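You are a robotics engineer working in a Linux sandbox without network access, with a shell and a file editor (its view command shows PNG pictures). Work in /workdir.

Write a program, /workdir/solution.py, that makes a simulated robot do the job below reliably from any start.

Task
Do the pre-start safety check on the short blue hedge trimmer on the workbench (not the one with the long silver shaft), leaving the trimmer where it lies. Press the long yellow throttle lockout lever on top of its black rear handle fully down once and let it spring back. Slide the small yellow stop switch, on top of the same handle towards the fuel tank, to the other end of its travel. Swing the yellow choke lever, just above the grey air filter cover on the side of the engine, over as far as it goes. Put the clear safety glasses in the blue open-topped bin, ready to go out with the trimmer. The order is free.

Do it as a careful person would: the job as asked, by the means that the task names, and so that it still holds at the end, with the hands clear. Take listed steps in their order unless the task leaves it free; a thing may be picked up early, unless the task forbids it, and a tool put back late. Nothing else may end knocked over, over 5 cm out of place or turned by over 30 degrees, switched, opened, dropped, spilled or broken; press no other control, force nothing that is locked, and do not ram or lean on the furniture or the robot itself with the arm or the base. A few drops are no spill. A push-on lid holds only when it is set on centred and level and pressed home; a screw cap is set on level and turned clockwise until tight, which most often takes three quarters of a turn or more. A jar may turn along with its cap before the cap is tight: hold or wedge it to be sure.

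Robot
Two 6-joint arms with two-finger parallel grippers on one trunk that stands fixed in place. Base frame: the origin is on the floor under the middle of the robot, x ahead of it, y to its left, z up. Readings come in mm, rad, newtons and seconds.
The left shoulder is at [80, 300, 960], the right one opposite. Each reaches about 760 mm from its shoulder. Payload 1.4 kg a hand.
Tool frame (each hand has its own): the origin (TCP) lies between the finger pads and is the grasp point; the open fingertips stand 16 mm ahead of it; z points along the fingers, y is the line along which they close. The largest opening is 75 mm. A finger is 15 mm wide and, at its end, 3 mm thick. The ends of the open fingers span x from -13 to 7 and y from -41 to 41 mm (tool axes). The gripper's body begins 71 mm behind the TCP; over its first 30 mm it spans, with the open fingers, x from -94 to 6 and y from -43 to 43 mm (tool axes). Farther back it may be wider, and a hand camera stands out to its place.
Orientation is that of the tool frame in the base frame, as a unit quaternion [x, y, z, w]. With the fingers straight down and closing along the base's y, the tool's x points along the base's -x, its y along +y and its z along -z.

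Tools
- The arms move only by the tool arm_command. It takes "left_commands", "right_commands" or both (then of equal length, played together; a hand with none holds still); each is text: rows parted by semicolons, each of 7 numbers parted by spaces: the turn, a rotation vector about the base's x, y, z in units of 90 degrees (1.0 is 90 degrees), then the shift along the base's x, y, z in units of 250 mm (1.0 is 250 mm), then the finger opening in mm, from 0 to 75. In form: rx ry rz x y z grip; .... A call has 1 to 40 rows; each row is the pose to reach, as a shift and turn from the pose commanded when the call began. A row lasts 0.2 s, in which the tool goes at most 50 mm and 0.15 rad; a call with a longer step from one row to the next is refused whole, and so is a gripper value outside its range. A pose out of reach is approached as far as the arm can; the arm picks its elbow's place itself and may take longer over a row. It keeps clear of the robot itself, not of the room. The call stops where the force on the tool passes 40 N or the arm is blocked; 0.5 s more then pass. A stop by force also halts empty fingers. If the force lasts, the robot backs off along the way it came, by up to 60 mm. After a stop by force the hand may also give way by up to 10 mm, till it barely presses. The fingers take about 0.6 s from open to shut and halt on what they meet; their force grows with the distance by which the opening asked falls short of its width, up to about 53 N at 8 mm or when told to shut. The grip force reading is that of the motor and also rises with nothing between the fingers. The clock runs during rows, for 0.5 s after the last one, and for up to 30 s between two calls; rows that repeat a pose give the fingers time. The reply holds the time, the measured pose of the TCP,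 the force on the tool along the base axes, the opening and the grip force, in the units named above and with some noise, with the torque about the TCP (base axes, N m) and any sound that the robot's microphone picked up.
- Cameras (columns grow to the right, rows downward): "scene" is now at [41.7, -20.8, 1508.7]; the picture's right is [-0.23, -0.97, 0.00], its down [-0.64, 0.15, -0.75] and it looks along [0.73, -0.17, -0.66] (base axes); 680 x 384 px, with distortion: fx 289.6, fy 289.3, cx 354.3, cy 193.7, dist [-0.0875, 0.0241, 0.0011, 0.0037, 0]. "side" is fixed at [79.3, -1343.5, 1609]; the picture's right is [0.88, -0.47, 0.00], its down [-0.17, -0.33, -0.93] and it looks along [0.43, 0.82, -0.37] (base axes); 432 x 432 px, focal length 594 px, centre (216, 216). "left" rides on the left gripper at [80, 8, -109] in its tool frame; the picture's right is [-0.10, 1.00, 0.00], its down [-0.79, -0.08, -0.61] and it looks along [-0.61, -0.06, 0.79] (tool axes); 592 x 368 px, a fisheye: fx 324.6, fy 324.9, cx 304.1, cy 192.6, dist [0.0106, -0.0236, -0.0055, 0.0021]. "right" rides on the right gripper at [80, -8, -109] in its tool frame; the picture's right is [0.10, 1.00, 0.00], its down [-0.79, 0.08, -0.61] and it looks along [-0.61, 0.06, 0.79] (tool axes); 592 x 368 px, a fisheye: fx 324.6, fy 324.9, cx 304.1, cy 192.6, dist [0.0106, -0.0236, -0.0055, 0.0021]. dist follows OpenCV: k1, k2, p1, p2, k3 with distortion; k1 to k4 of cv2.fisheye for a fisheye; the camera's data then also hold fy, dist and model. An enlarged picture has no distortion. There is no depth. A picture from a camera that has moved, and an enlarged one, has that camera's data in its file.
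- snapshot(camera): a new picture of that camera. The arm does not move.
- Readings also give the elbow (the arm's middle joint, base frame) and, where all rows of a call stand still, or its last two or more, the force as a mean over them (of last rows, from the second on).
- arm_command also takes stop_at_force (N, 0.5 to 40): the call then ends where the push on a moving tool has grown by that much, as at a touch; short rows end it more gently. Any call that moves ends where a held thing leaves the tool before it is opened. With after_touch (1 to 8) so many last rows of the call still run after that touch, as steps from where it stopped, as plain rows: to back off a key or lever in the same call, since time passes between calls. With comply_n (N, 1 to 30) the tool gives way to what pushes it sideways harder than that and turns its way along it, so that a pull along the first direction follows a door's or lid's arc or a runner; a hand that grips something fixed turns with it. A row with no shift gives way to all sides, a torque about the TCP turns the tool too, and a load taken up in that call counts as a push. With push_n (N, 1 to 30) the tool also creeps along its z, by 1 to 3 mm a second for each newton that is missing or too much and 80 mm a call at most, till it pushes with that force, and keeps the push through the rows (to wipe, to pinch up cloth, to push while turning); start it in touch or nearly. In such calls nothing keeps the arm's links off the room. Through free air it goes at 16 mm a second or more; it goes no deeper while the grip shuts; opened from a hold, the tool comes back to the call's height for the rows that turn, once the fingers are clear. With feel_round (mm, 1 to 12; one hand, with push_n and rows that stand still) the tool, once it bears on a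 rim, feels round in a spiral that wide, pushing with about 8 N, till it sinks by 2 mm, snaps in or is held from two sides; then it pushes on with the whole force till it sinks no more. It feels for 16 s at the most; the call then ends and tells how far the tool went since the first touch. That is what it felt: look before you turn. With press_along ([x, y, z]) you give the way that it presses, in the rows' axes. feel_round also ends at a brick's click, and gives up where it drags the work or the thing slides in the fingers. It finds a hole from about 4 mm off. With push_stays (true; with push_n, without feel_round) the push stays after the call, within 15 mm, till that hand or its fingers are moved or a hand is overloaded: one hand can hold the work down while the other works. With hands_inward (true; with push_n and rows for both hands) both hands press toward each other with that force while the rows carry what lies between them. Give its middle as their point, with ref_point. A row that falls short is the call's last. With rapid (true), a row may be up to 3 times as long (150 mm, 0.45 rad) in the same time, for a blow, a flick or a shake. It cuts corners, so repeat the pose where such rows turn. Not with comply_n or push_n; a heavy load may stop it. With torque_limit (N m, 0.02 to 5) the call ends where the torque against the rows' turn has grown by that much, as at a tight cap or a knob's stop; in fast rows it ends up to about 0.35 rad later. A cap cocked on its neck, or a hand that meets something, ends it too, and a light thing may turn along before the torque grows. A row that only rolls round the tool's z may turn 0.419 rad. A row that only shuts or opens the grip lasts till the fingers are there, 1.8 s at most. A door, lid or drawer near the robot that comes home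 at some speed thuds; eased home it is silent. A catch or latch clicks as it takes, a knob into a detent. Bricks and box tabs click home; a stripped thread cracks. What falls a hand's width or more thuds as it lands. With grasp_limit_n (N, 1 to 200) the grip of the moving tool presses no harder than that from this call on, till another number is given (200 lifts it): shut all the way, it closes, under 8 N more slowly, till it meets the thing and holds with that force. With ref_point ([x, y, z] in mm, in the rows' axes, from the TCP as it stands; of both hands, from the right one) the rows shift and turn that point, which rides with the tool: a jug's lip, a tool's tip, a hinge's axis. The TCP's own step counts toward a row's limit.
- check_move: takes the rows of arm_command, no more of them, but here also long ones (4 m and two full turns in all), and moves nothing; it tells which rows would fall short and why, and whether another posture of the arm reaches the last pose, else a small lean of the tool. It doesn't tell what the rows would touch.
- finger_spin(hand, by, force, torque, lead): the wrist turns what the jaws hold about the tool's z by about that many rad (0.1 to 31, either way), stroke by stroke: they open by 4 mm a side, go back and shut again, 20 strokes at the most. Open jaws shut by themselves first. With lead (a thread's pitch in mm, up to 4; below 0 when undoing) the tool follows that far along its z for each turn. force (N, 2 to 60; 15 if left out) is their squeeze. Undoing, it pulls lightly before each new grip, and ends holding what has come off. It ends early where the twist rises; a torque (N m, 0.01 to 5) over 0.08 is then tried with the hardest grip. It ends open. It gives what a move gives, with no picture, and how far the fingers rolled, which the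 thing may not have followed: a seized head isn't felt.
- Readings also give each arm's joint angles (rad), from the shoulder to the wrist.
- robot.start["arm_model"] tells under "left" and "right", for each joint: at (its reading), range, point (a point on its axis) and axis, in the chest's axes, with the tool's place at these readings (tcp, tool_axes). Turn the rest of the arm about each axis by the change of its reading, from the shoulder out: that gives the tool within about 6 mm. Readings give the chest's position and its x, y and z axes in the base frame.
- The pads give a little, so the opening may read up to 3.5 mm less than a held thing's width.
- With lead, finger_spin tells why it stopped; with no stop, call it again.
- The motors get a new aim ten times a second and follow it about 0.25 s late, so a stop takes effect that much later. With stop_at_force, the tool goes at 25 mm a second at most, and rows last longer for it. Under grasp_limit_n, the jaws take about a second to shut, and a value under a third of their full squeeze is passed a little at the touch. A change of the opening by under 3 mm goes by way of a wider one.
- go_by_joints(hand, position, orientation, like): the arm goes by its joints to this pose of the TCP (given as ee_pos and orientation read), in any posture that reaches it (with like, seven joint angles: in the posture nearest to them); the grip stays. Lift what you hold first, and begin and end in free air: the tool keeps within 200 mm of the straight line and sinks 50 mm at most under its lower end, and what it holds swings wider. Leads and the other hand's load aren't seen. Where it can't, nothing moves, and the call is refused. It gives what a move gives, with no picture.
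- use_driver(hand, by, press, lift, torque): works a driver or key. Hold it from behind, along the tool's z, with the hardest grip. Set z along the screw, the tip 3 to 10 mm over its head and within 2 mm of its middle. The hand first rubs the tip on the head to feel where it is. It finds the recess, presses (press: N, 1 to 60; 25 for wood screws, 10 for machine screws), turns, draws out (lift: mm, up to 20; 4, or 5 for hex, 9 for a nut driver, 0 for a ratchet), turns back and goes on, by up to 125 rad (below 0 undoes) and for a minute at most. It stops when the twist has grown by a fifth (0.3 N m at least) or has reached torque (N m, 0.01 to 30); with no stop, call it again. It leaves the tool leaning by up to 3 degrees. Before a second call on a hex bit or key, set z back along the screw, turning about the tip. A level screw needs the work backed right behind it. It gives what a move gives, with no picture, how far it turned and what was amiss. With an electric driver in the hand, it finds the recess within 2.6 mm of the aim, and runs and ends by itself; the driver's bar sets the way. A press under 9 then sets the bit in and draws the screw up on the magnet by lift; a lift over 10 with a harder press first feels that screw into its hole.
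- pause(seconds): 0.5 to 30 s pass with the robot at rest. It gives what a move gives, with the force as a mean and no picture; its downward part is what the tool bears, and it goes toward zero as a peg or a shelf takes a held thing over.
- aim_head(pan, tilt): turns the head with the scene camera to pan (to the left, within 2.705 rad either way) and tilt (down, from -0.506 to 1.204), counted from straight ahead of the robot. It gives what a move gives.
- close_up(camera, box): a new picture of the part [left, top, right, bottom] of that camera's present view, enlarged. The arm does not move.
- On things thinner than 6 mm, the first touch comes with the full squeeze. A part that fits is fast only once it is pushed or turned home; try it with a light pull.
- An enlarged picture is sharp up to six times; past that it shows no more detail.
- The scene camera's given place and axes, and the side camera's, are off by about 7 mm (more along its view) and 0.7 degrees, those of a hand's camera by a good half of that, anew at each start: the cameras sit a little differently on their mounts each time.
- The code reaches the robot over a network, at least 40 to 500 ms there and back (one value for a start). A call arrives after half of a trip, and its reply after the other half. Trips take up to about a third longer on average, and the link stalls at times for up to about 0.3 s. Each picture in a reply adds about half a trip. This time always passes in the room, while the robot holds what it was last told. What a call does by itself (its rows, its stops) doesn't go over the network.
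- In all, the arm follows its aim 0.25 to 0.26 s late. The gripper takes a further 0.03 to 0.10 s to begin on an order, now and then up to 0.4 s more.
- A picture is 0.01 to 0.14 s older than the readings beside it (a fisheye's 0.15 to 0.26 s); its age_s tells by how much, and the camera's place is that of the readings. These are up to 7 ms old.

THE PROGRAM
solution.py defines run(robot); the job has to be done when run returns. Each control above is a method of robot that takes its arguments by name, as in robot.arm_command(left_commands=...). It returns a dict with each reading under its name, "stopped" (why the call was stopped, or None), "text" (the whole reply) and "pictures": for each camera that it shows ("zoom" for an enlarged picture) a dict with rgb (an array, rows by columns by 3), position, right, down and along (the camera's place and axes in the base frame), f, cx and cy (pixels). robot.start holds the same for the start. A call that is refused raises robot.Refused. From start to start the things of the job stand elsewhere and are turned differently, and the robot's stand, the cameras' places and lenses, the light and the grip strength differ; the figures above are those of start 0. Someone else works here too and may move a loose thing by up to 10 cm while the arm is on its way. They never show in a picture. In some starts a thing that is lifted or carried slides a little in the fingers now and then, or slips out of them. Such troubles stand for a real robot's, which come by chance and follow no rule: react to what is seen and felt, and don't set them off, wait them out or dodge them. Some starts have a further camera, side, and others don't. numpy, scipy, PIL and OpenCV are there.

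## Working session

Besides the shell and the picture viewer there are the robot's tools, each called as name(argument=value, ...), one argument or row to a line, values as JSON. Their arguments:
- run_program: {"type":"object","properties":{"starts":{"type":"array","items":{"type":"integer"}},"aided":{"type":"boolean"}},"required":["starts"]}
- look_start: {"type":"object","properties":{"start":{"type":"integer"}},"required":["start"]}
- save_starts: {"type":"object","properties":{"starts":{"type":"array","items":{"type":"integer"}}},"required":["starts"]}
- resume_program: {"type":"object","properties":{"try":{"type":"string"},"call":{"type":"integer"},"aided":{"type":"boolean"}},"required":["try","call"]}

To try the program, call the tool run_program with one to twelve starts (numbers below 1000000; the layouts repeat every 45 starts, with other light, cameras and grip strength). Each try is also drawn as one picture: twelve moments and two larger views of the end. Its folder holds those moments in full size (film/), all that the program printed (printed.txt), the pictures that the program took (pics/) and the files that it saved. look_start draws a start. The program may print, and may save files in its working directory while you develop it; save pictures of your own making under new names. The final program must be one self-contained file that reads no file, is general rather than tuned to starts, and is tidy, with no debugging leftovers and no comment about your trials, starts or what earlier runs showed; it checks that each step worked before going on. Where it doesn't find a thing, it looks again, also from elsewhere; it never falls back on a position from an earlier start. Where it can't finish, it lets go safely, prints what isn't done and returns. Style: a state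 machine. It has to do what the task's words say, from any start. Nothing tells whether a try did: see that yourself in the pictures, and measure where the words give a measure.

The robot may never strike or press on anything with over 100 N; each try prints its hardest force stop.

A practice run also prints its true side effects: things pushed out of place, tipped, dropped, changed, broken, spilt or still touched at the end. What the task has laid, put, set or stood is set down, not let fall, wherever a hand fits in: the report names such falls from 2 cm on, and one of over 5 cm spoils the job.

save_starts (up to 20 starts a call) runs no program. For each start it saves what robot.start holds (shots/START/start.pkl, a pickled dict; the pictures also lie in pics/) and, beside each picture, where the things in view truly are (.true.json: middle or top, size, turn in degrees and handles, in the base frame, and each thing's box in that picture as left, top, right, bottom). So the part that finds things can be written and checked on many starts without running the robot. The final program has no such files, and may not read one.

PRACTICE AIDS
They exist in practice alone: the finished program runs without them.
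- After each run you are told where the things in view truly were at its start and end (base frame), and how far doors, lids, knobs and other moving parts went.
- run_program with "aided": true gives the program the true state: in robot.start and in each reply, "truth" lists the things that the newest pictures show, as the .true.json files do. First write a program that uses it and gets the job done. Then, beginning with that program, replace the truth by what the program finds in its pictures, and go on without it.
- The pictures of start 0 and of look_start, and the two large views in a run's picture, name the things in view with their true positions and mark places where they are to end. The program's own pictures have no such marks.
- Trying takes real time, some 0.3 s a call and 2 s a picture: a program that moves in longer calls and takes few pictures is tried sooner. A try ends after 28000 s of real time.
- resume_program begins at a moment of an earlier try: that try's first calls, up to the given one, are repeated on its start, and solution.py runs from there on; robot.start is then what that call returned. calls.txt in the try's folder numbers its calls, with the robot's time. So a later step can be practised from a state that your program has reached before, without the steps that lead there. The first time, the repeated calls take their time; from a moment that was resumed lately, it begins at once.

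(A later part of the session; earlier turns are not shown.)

View /workdir/runs/086_start915/film.png

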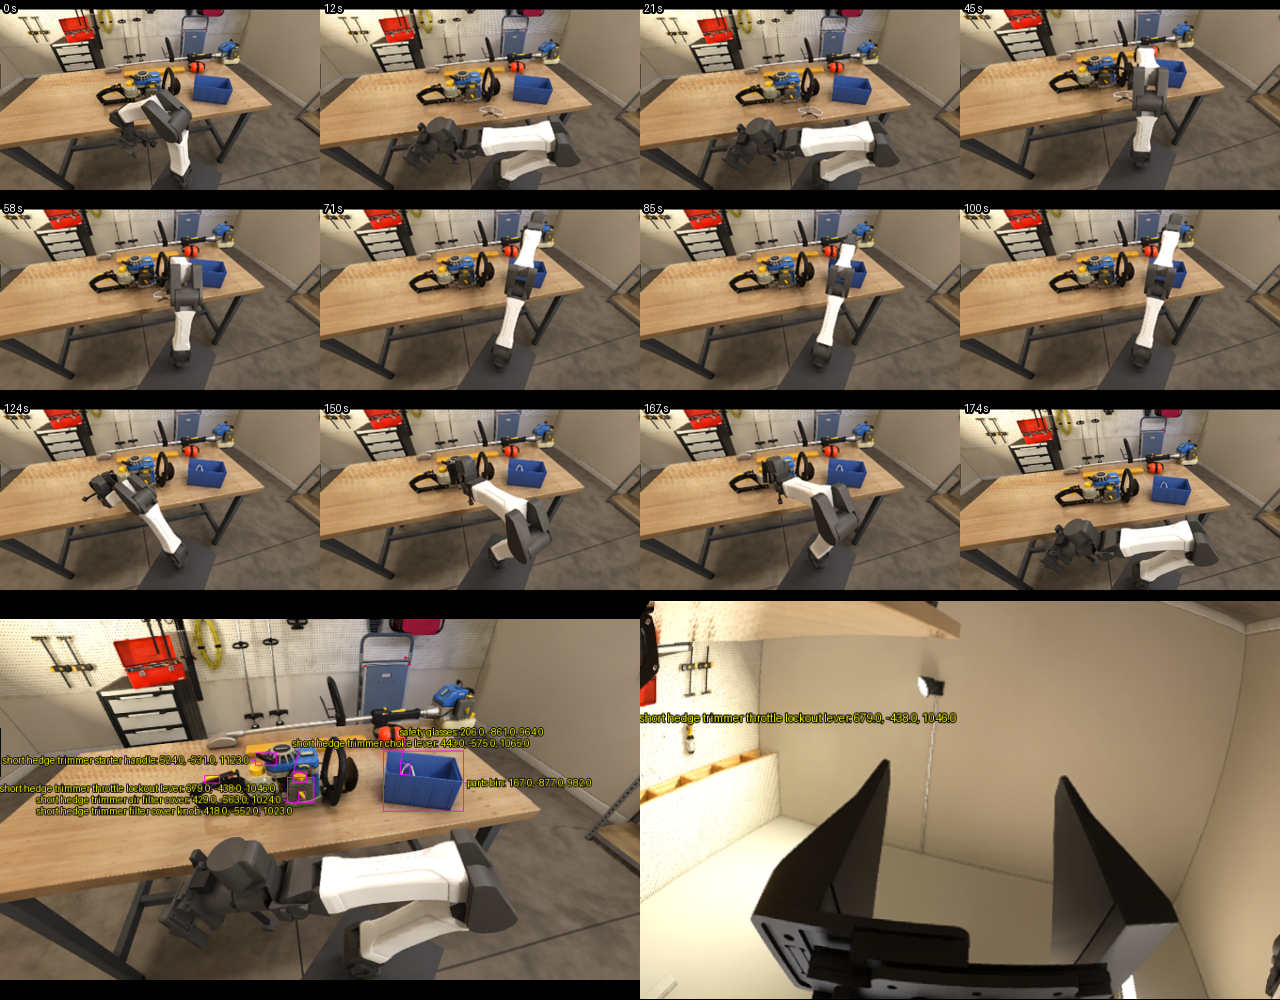

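View /workdir/runs/086_start1014/film.png

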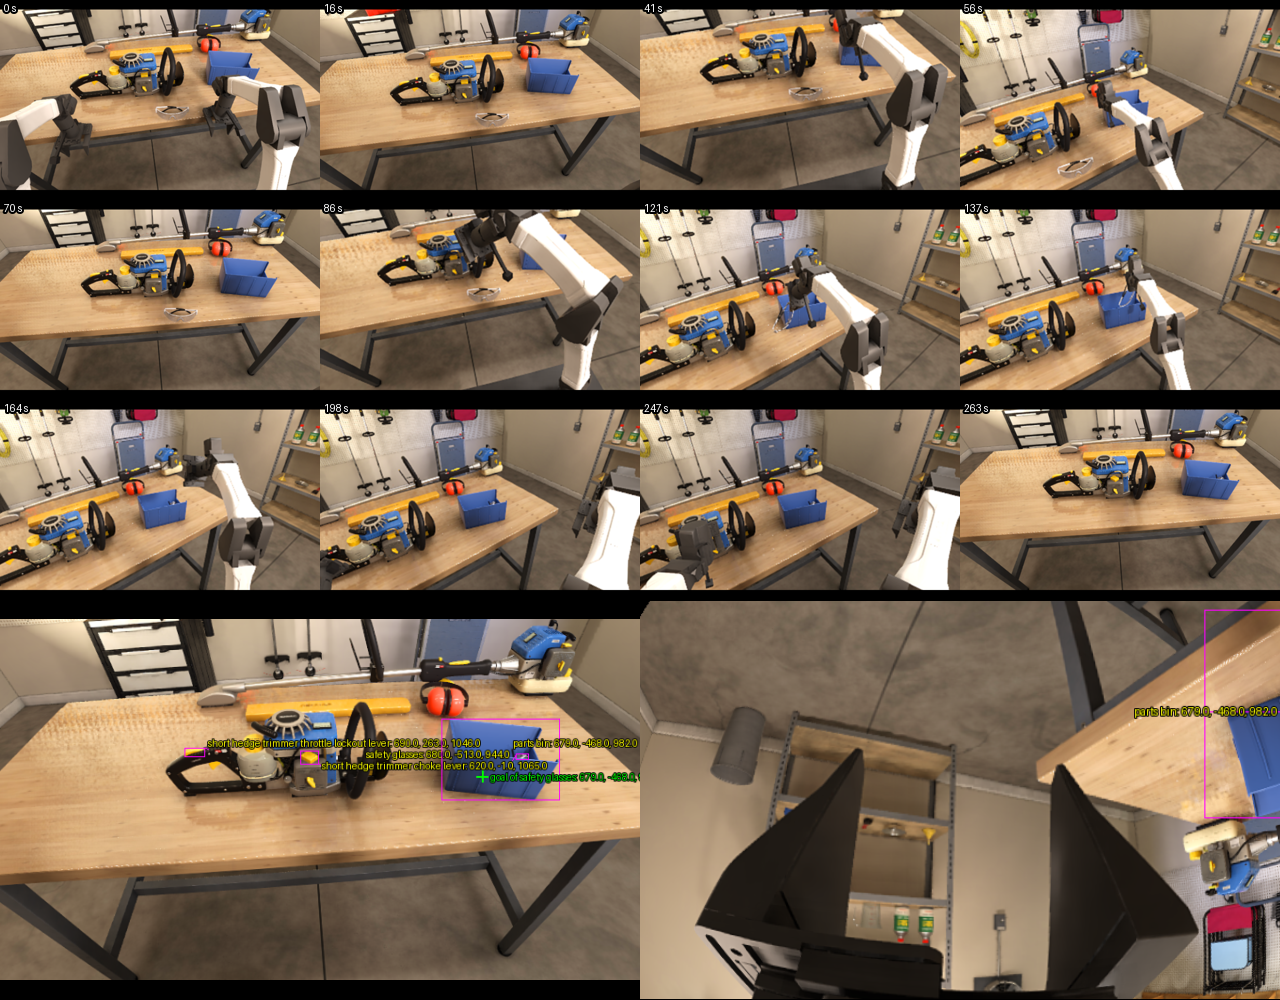

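View /workdir/runs/086_start1018/film.png

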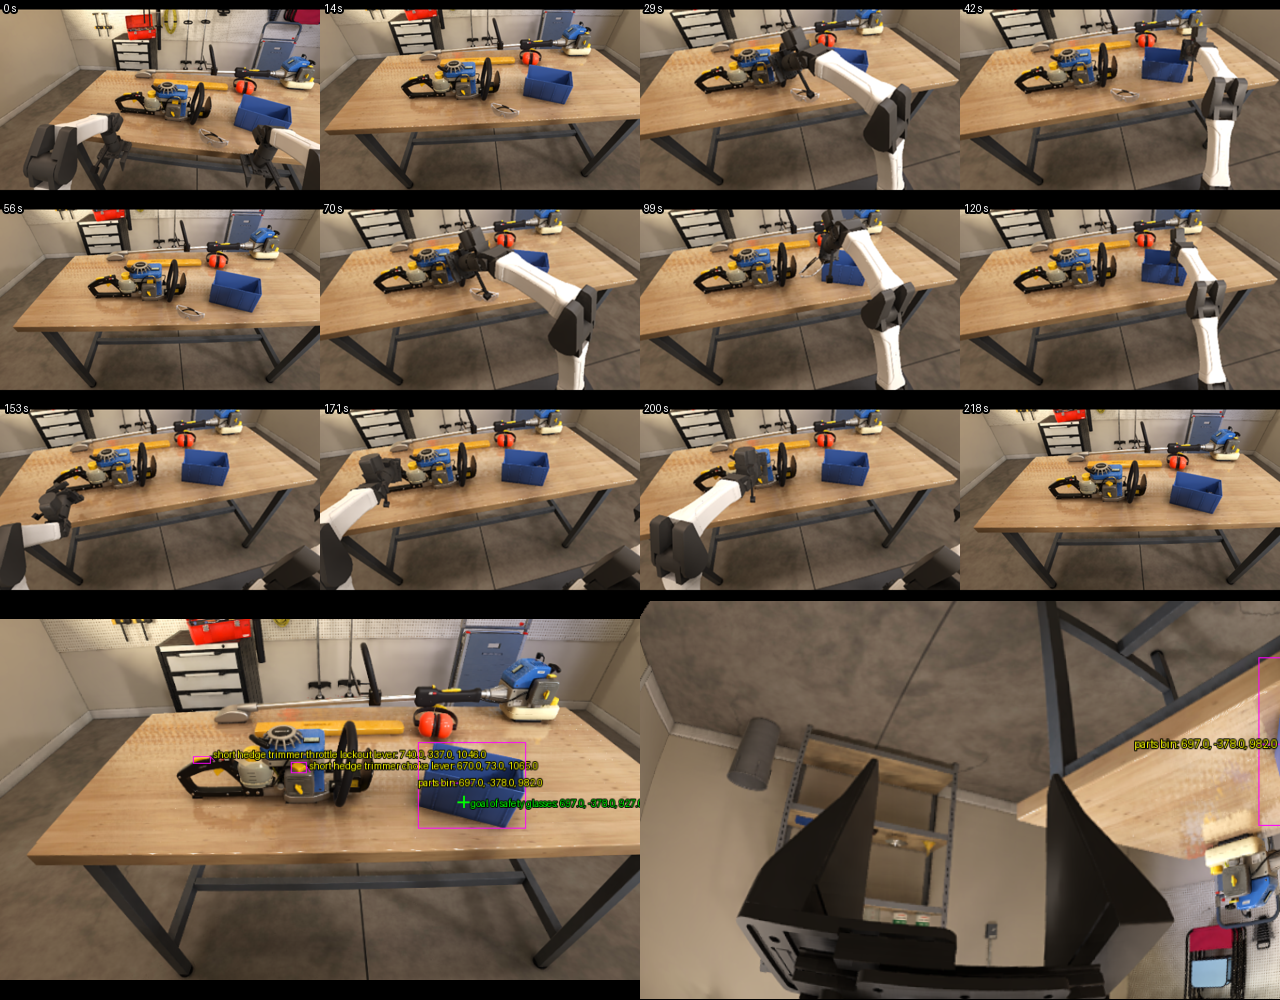

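```bash
cd /workdir/runs; for d in 086_*; do echo "$d: $(tr '\n' '|' < $d/printed.txt)"; done; ls 086_start915 086_start915/film 086_start915/pics | head -120; grep -n "BIN_\|^BIN" /workdir/solution.py | head -20
```

```text
086_start1013: The whole job is done.|
086_start1014: The whole job is done.|
086_start1018: The whole job is done.|
086_start1021: The whole job is done.|
086_start1034: The whole job is done.|
086_start912: The whole job is done.|
086_start913: The whole job is done.|
086_start914: The whole job is done.|
086_start915: The whole job is done.|
086_start916: The whole job is done.|
086_start917: The whole job is done.|
086_start918: Trouble: the glasses could not be recognised from the hand.|The whole job is done.|
086_start915:
calls.txt
film
film.png
pics
printed.txt
solution.py

086_start915/film:
00_0s.png
01_12s.png
02_21s.png
03_45s.png
04_58s.png
05_71s.png
06_85s.png
07_100s.png
08_124s.png
09_150s.png
10_167s.png
11_174s.png

086_start915/pics:
000_left.json
000_left.png
000_right.json
000_right.png
000_scene.json
000_scene.png
000_side.json
000_side.png
010_scene.json
010_scene.png
011_zoom.json
011_zoom.png
012_zoom.json
012_zoom.png
013_zoom.json
013_zoom.png
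014_zoom.json
014_zoom.png
017_scene.json
017_scene.png
019_zoom.json
019_zoom.png
022_right.json
022_right.png
025_right.json
025_right.png
028_right.json
028_right.png
030_right.json
030_right.png
033_right.json
033_right.png
035_right.json
035_right.png
037_right.json
037_right.png
041_right.json
041_right.png
044_right.json
044_right.png
045_zoom.json
045_zoom.png
049_right.json
049_right.png
050_zoom.json
050_zoom.png
053_right.json
053_right.png
054_zoom.json
054_zoom.png
056_right.json
056_right.png
057_zoom.json
057_zoom.png
060_right.json
060_right.png
061_zoom.json
061_zoom.png
071_right.json
071_right.png
072_zoom.json
072_zoom.png
075_right.json
075_right.png
078_right.json
078_right.png
080_right.json
080_right.png
083_right.json
083_right.png
086_right.json
086_right.png
089_right.json
089_right.png
091_right.json
091_right.png
095_right.json
095_right.png
100_right.json
100_right.png
102_right.json
102_right.png
105_right.json
105_right.png
107_right.json
107_right.png
109_right.json
109_right.png
127_scene.json
127_scene.png
128_zoom.json
128_zoom.png
599:BIN_EDGES = bin_edges(73.6, -117, 117, 123.8, 64.5, 6)
600:BIN_FLOOR = 3.0
601:BIN_WALLS = vec([-74, -70, -117, 117, 0, 124], [70, 74, -117, 117, 0, 124], [-74, 74, 113, 117, 0, 124],
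604:BIN_BOXES = np.vstack([BIN_WALLS, [-74, 74, -117, 117, 0, BIN_FLOOR]])
605:BIN_TOPS = np.vstack([grid_of([-72, 72], span(90, 15), [124], [90]),    # places on the walls and their directions
607:BIN_BLOCK = vec([-75, 75, -118, 118, 0, 125])
608:BIN_LABEL = vec([-53, 53, -119, -117, 29, 54])
609:BIN_MIDDLE = vec(0, 0, 62)
610:BIN_INSIDE = grid_of(span(50, 25), span(90, 30), [25])
621:        label = behind_boxes(eye, ends, BIN_LABEL) & (eye[1] < BIN_LABEL[0, 2])
622:        covered = behind_boxes(eye, ends, BIN_BOXES) & ~label
629:    eye, (points, tangents, radii) = pose.local(view.eye), np.split(BIN_EDGES, [3, 6], 1)
631:    left, right = (behind_boxes(eye, eye + 4 * (points + side * aside * (radii + 6) - eye), BIN_BOXES)
1011:    name, boxes = "bin", BIN_BOXES
1020:        rate = bin_overlap(view, pose(BIN_MIDDLE), 190 + reach)
1026:                guess, agreeing = refine(view, guess, bin_cues, reaches, guess(BIN_MIDDLE), slack)
1034:            place = view.on_level(middle, BENCH_Z + BIN_MIDDLE[2])[0]
1037:                pose, overlap, share = self.fit(close, Pose(np.eye(3), place - BIN_MIDDLE), 60, range(0, 360, 12))
1039:                    self.pose = standing(close, pose, BIN_MIDDLE)
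1055:        near, matched = self.steadied(view, pose, before, before(BIN_MIDDLE), (8, 1.5))
```

```bash
cd /workdir/runs; cat > /tmp/inbin.py <<'EOF'
import numpy as np, glob
from PIL import Image
ends = {1013:((758,-393,945),179,(743,-392),111),1034:((707,-400,945),-90,(685,-399),7),1014:((680,-513,944),-59,(679,-468),-14),
1018:((683,-427,944),-58,(697,-378),156),1021:((768,-478,945),-83,(735,-474),-173),912:((558,-532,945),74,(548,-526),180),
913:((630,-329,945),30,(598,-358),114),914:((451,-497,945),169,(489,-496),-113),915:((206,-861,964),125,(167,-877),112),
916:((524,-426,945),-34,(533,-445),-116),917:((561,-414,945),11,(542,-413),-99),918:((652,-174,945),161,(638,-194),-146)}
for s,(g,ga,b,ba) in ends.items():
    a=np.radians(ba); d=np.array(g[:2])-b
    loc=(np.cos(a)*d[0]+np.sin(a)*d[1], -np.sin(a)*d[0]+np.cos(a)*d[1])
    im=np.array(Image.open(f'086_start{s}/film.png').convert('RGB')).astype(int)[600:]
    green=((im[...,1]>200)&(im[...,0]<90)&(im[...,2]<110)).sum()
    print(s,'across %.0f along %.0f (inside: 70, 113)'%loc,'dist %.0f'%np.hypot(*d),'z',g[2],'rel turn',(ga-ba+180)%360-180,'green px',green)
EOF
python3 /tmp/inbin.py; for s in 1014 1018; do echo $s; grep -n "" 086_start$s/calls.txt | cut -c1-110 | sed -n 70,112p; done
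```

```text
1013 across -6 along -14 (inside: 70, 113) dist 15 z 945 rel turn 68 green px 0
1034 across 22 along -4 (inside: 70, 113) dist 22 z 945 rel turn -97 green px 0
1014 across 12 along -43 (inside: 70, 113) dist 45 z 944 rel turn -45 green px 71
1018 across -7 along 50 (inside: 70, 113) dist 51 z 944 rel turn 146 green px 54
1021 across -32 along 8 (inside: 70, 113) dist 33 z 945 rel turn 90 green px 65
912 across -10 along 6 (inside: 70, 113) dist 12 z 945 rel turn -106 green px 0
913 across 13 along -41 (inside: 70, 113) dist 43 z 945 rel turn -84 green px 0
914 across 16 along -35 (inside: 70, 113) dist 38 z 945 rel turn -78 green px 137
915 across 0 along -42 (inside: 70, 113) dist 42 z 964 rel turn 13 green px 0
916 across -13 along -16 (inside: 70, 113) dist 21 z 945 rel turn 82 green px 53
917 across -2 along 19 (inside: 70, 113) dist 19 z 945 rel turn 110 green px 65
918 across -23 along -9 (inside: 70, 113) dist 24 z 945 rel turn -53 green px 66
1014
70:70 145.4 s arm_command
71:71 147.3 s arm_command
72:72 149.9 s arm_command
73:73 151.8 s arm_command
74:74 155.0 s arm_command
75:75 159.1 s arm_command
76:76 162.8 s arm_command
77:77 163.2 s snapshot
78:78 163.7 s close_up
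79:79 170.8 s arm_command
80:80 175.1 s arm_command
81:81 175.4 s close_up
82:82 178.7 s arm_command
83:83 179.0 s snapshot
84:84 183.8 s arm_command
85:85 184.2 s snapshot
86:86 186.6 s arm_command
87:87 186.9 s snapshot
88:88 188.3 s arm_command
89:89 188.6 s snapshot
90:90 190.3 s arm_command
91:91 191.4 s arm_command
92:92 191.7 s snapshot
93:93 195.4 s arm_command
94:94 195.7 s snapshot
95:95 198.1 s arm_command
96:96 200.9 s arm_command
97:97 201.3 s snapshot
98:98 205.9 s arm_command
99:99 206.5 s snapshot
100:100 208.9 s arm_command
101:101 209.9 s arm_command
102:102 211.1 s arm_command
103:103 211.5 s snapshot
104:104 212.9 s arm_command
105:105 213.2 s snapshot
106:106 214.9 s arm_command
107:107 215.2 s snapshot
108:108 218.9 s arm_command
109:109 220.8 s arm_command
110:110 223.3 s arm_command
111:111 223.6 s snapshot
112:112 227.7 s arm_command
1018
70:70 130.7 s arm_command
71:71 134.9 s arm_command
72:72 134.9 s snapshot
73:73 135.0 s close_up
74:74 142.0 s arm_command
75:75 146.1 s arm_command
76:76 146.1 s close_up
77:77 149.1 s arm_command
78:78 149.2 s snapshot
79:79 153.5 s arm_command
80:80 153.5 s snapshot
81:81 155.5 s arm_command
82:82 156.3 s arm_command
83:83 156.4 s snapshot
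84:84 157.7 s arm_command
85:85 157.9 s snapshot
86:86 158.8 s arm_command
87:87 158.8 s snapshot
88:88 162.4 s arm_command
89:89 162.4 s snapshot
90:90 164.0 s arm_command
91:91 166.4 s arm_command
92:92 166.5 s snapshot
93:93 171.1 s arm_command
94:94 171.2 s snapshot
95:95 173.1 s arm_command
96:96 173.9 s arm_command
97:97 174.8 s arm_command
98:98 174.9 s snapshot
99:99 175.8 s arm_command
100:100 175.8 s snapshot
101:101 177.2 s arm_command
102:102 177.2 s snapshot
103:103 180.5 s arm_command
104:104 182.1 s arm_command
105:105 184.1 s arm_command
106:106 184.2 s snapshot
107:107 187.7 s arm_command
108:108 187.7 s snapshot
109:109 189.5 s arm_command
110:110 190.3 s arm_command
111:111 190.4 s snapshot
112:112 191.7 s arm_command
```

```bash
cd /workdir/runs; for s in 1014 1018 915; do echo $s; ls 086_start$s/pics | grep png | tr '\n' ' '; echo; done; python3 - <<'EOF'
from PIL import Image
import glob,re
rows=[]
for s in (1014,1018,915):
    z=sorted(glob.glob(f'086_start{s}/pics/*_zoom.png'))
    print(s,[p.split('/')[-1] for p in z][-5:])
EOF
```

```text
1014
000_left.png 000_right.png 000_scene.png 000_side.png 010_scene.png 011_zoom.png 012_zoom.png 013_zoom.png 014_zoom.png 017_scene.png 019_zoom.png 022_right.png 025_right.png 027_scene.png 028_zoom.png 030_zoom.png 042_scene.png 043_zoom.png 044_zoom.png 045_zoom.png 046_zoom.png 049_scene.png 052_right.png 055_right.png 058_right.png 061_right.png 065_right.png 067_right.png 070_scene.png 071_zoom.png 075_right.png 076_zoom.png 078_right.png 079_zoom.png 082_right.png 083_zoom.png 085_right.png 086_zoom.png 096_right.png 097_zoom.png 102_zoom.png 104_left.png 106_left.png 109_left.png 111_left.png 114_left.png 116_left.png 120_left.png 122_left.png 127_left.png 129_left.png 131_left.png 136_left.png 138_left.png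 141_left.png 145_left.png 147_left.png 165_scene.png 166_zoom.png 
1018
000_left.png 000_right.png 000_scene.png 000_side.png 010_scene.png 011_zoom.png 012_zoom.png 013_zoom.png 014_zoom.png 017_scene.png 019_zoom.png 022_right.png 025_right.png 026_zoom.png 028_zoom.png 039_scene.png 040_zoom.png 041_zoom.png 042_zoom.png 043_zoom.png 046_scene.png 049_right.png 052_right.png 054_right.png 056_right.png 060_right.png 063_right.png 064_zoom.png 068_right.png 069_zoom.png 071_right.png 072_zoom.png 075_right.png 076_zoom.png 078_right.png 079_zoom.png 089_right.png 090_zoom.png 094_zoom.png 096_left.png 099_left.png 102_left.png 104_left.png 106_left.png 109_left.png 112_left.png 115_left.png 119_left.png 121_left.png 123_left.png 128_left.png 130_left.png 134_left.png 137_left.png 139_left.png 142_left.png 144_left.png 146_left.png 164_scene.png 165_zoom.png 
915
000_left.png 000_right.png 000_scene.png 000_side.png 010_scene.png 011_zoom.png 012_zoom.png 013_zoom.png 014_zoom.png 017_scene.png 019_zoom.png 022_right.png 025_right.png 028_right.png 030_right.png 033_right.png 035_right.png 037_right.png 041_right.png 044_right.png 045_zoom.png 049_right.png 050_zoom.png 053_right.png 054_zoom.png 056_right.png 057_zoom.png 060_right.png 061_zoom.png 071_right.png 072_zoom.png 075_right.png 078_right.png 080_right.png 083_right.png 086_right.png 089_right.png 091_right.png 095_right.png 100_right.png 102_right.png 105_right.png 107_right.png 109_right.png 127_scene.png 128_zoom.png 
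1014 ['083_zoom.png', '086_zoom.png', '097_zoom.png', '102_zoom.png', '166_zoom.png']
1018 ['076_zoom.png', '079_zoom.png', '090_zoom.png', '094_zoom.png', '165_zoom.png']
915 ['054_zoom.png', '057_zoom.png', '061_zoom.png', '072_zoom.png', '128_zoom.png']
```

```bash
cd /workdir/runs; python3 - <<'EOF'
from PIL import Image
ps=['086_start1014/pics/096_right.png','086_start1018/pics/089_right.png','086_start915/pics/071_right.png','086_start1014/pics/097_zoom.png','086_start1018/pics/090_zoom.png','086_start915/pics/072_zoom.png']
sheet=Image.new('RGB',(1500,760))
for i,p in enumerate(ps):
    im=Image.open(p).convert('RGB'); im.thumbnail((500,440 if i>2 else 320)); sheet.paste(im,((i%3)*500,0 if i<3 else 320))
sheet.save('/tmp/after_release.png')
EOF
```

```text
(no output)
```

View /tmp/after_release.png

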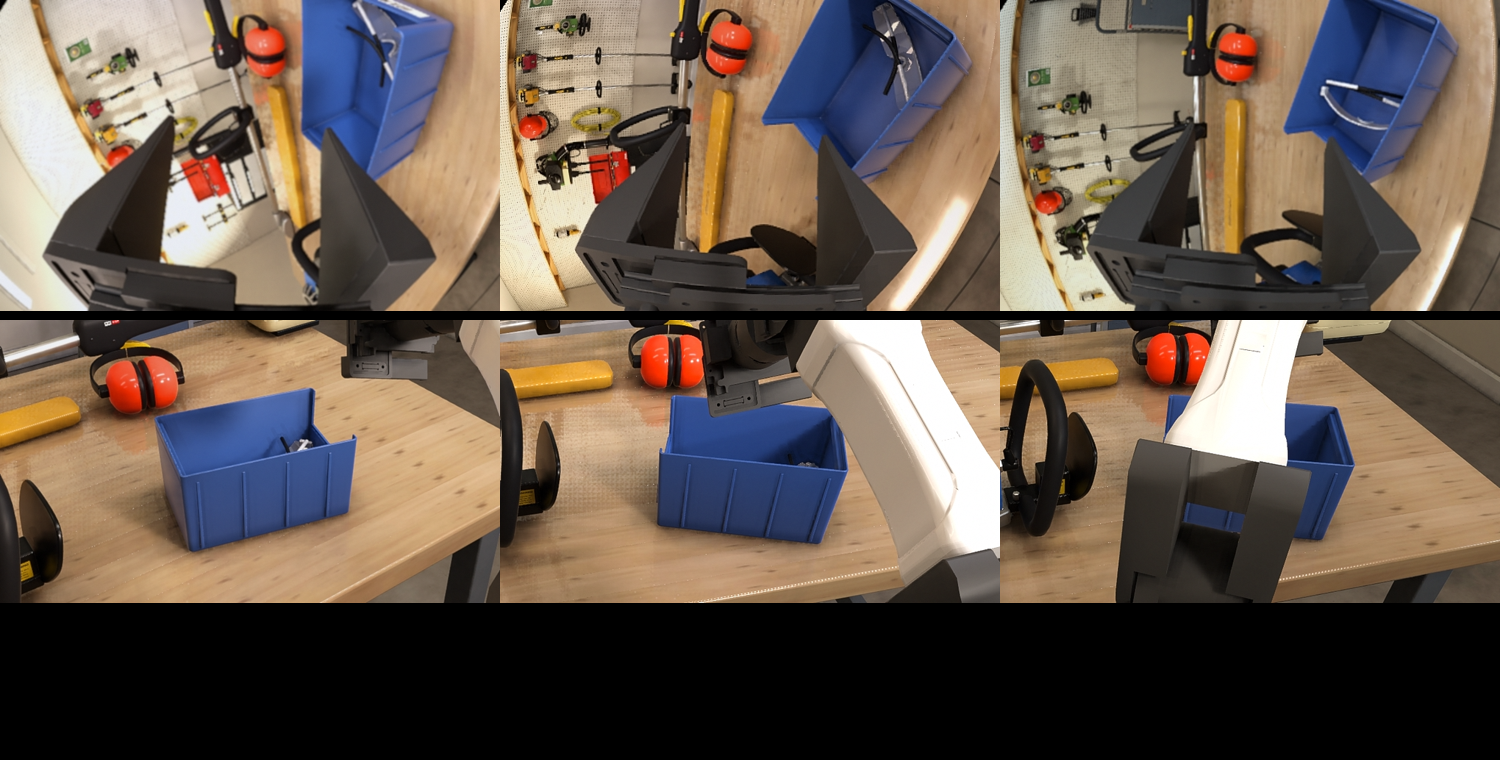

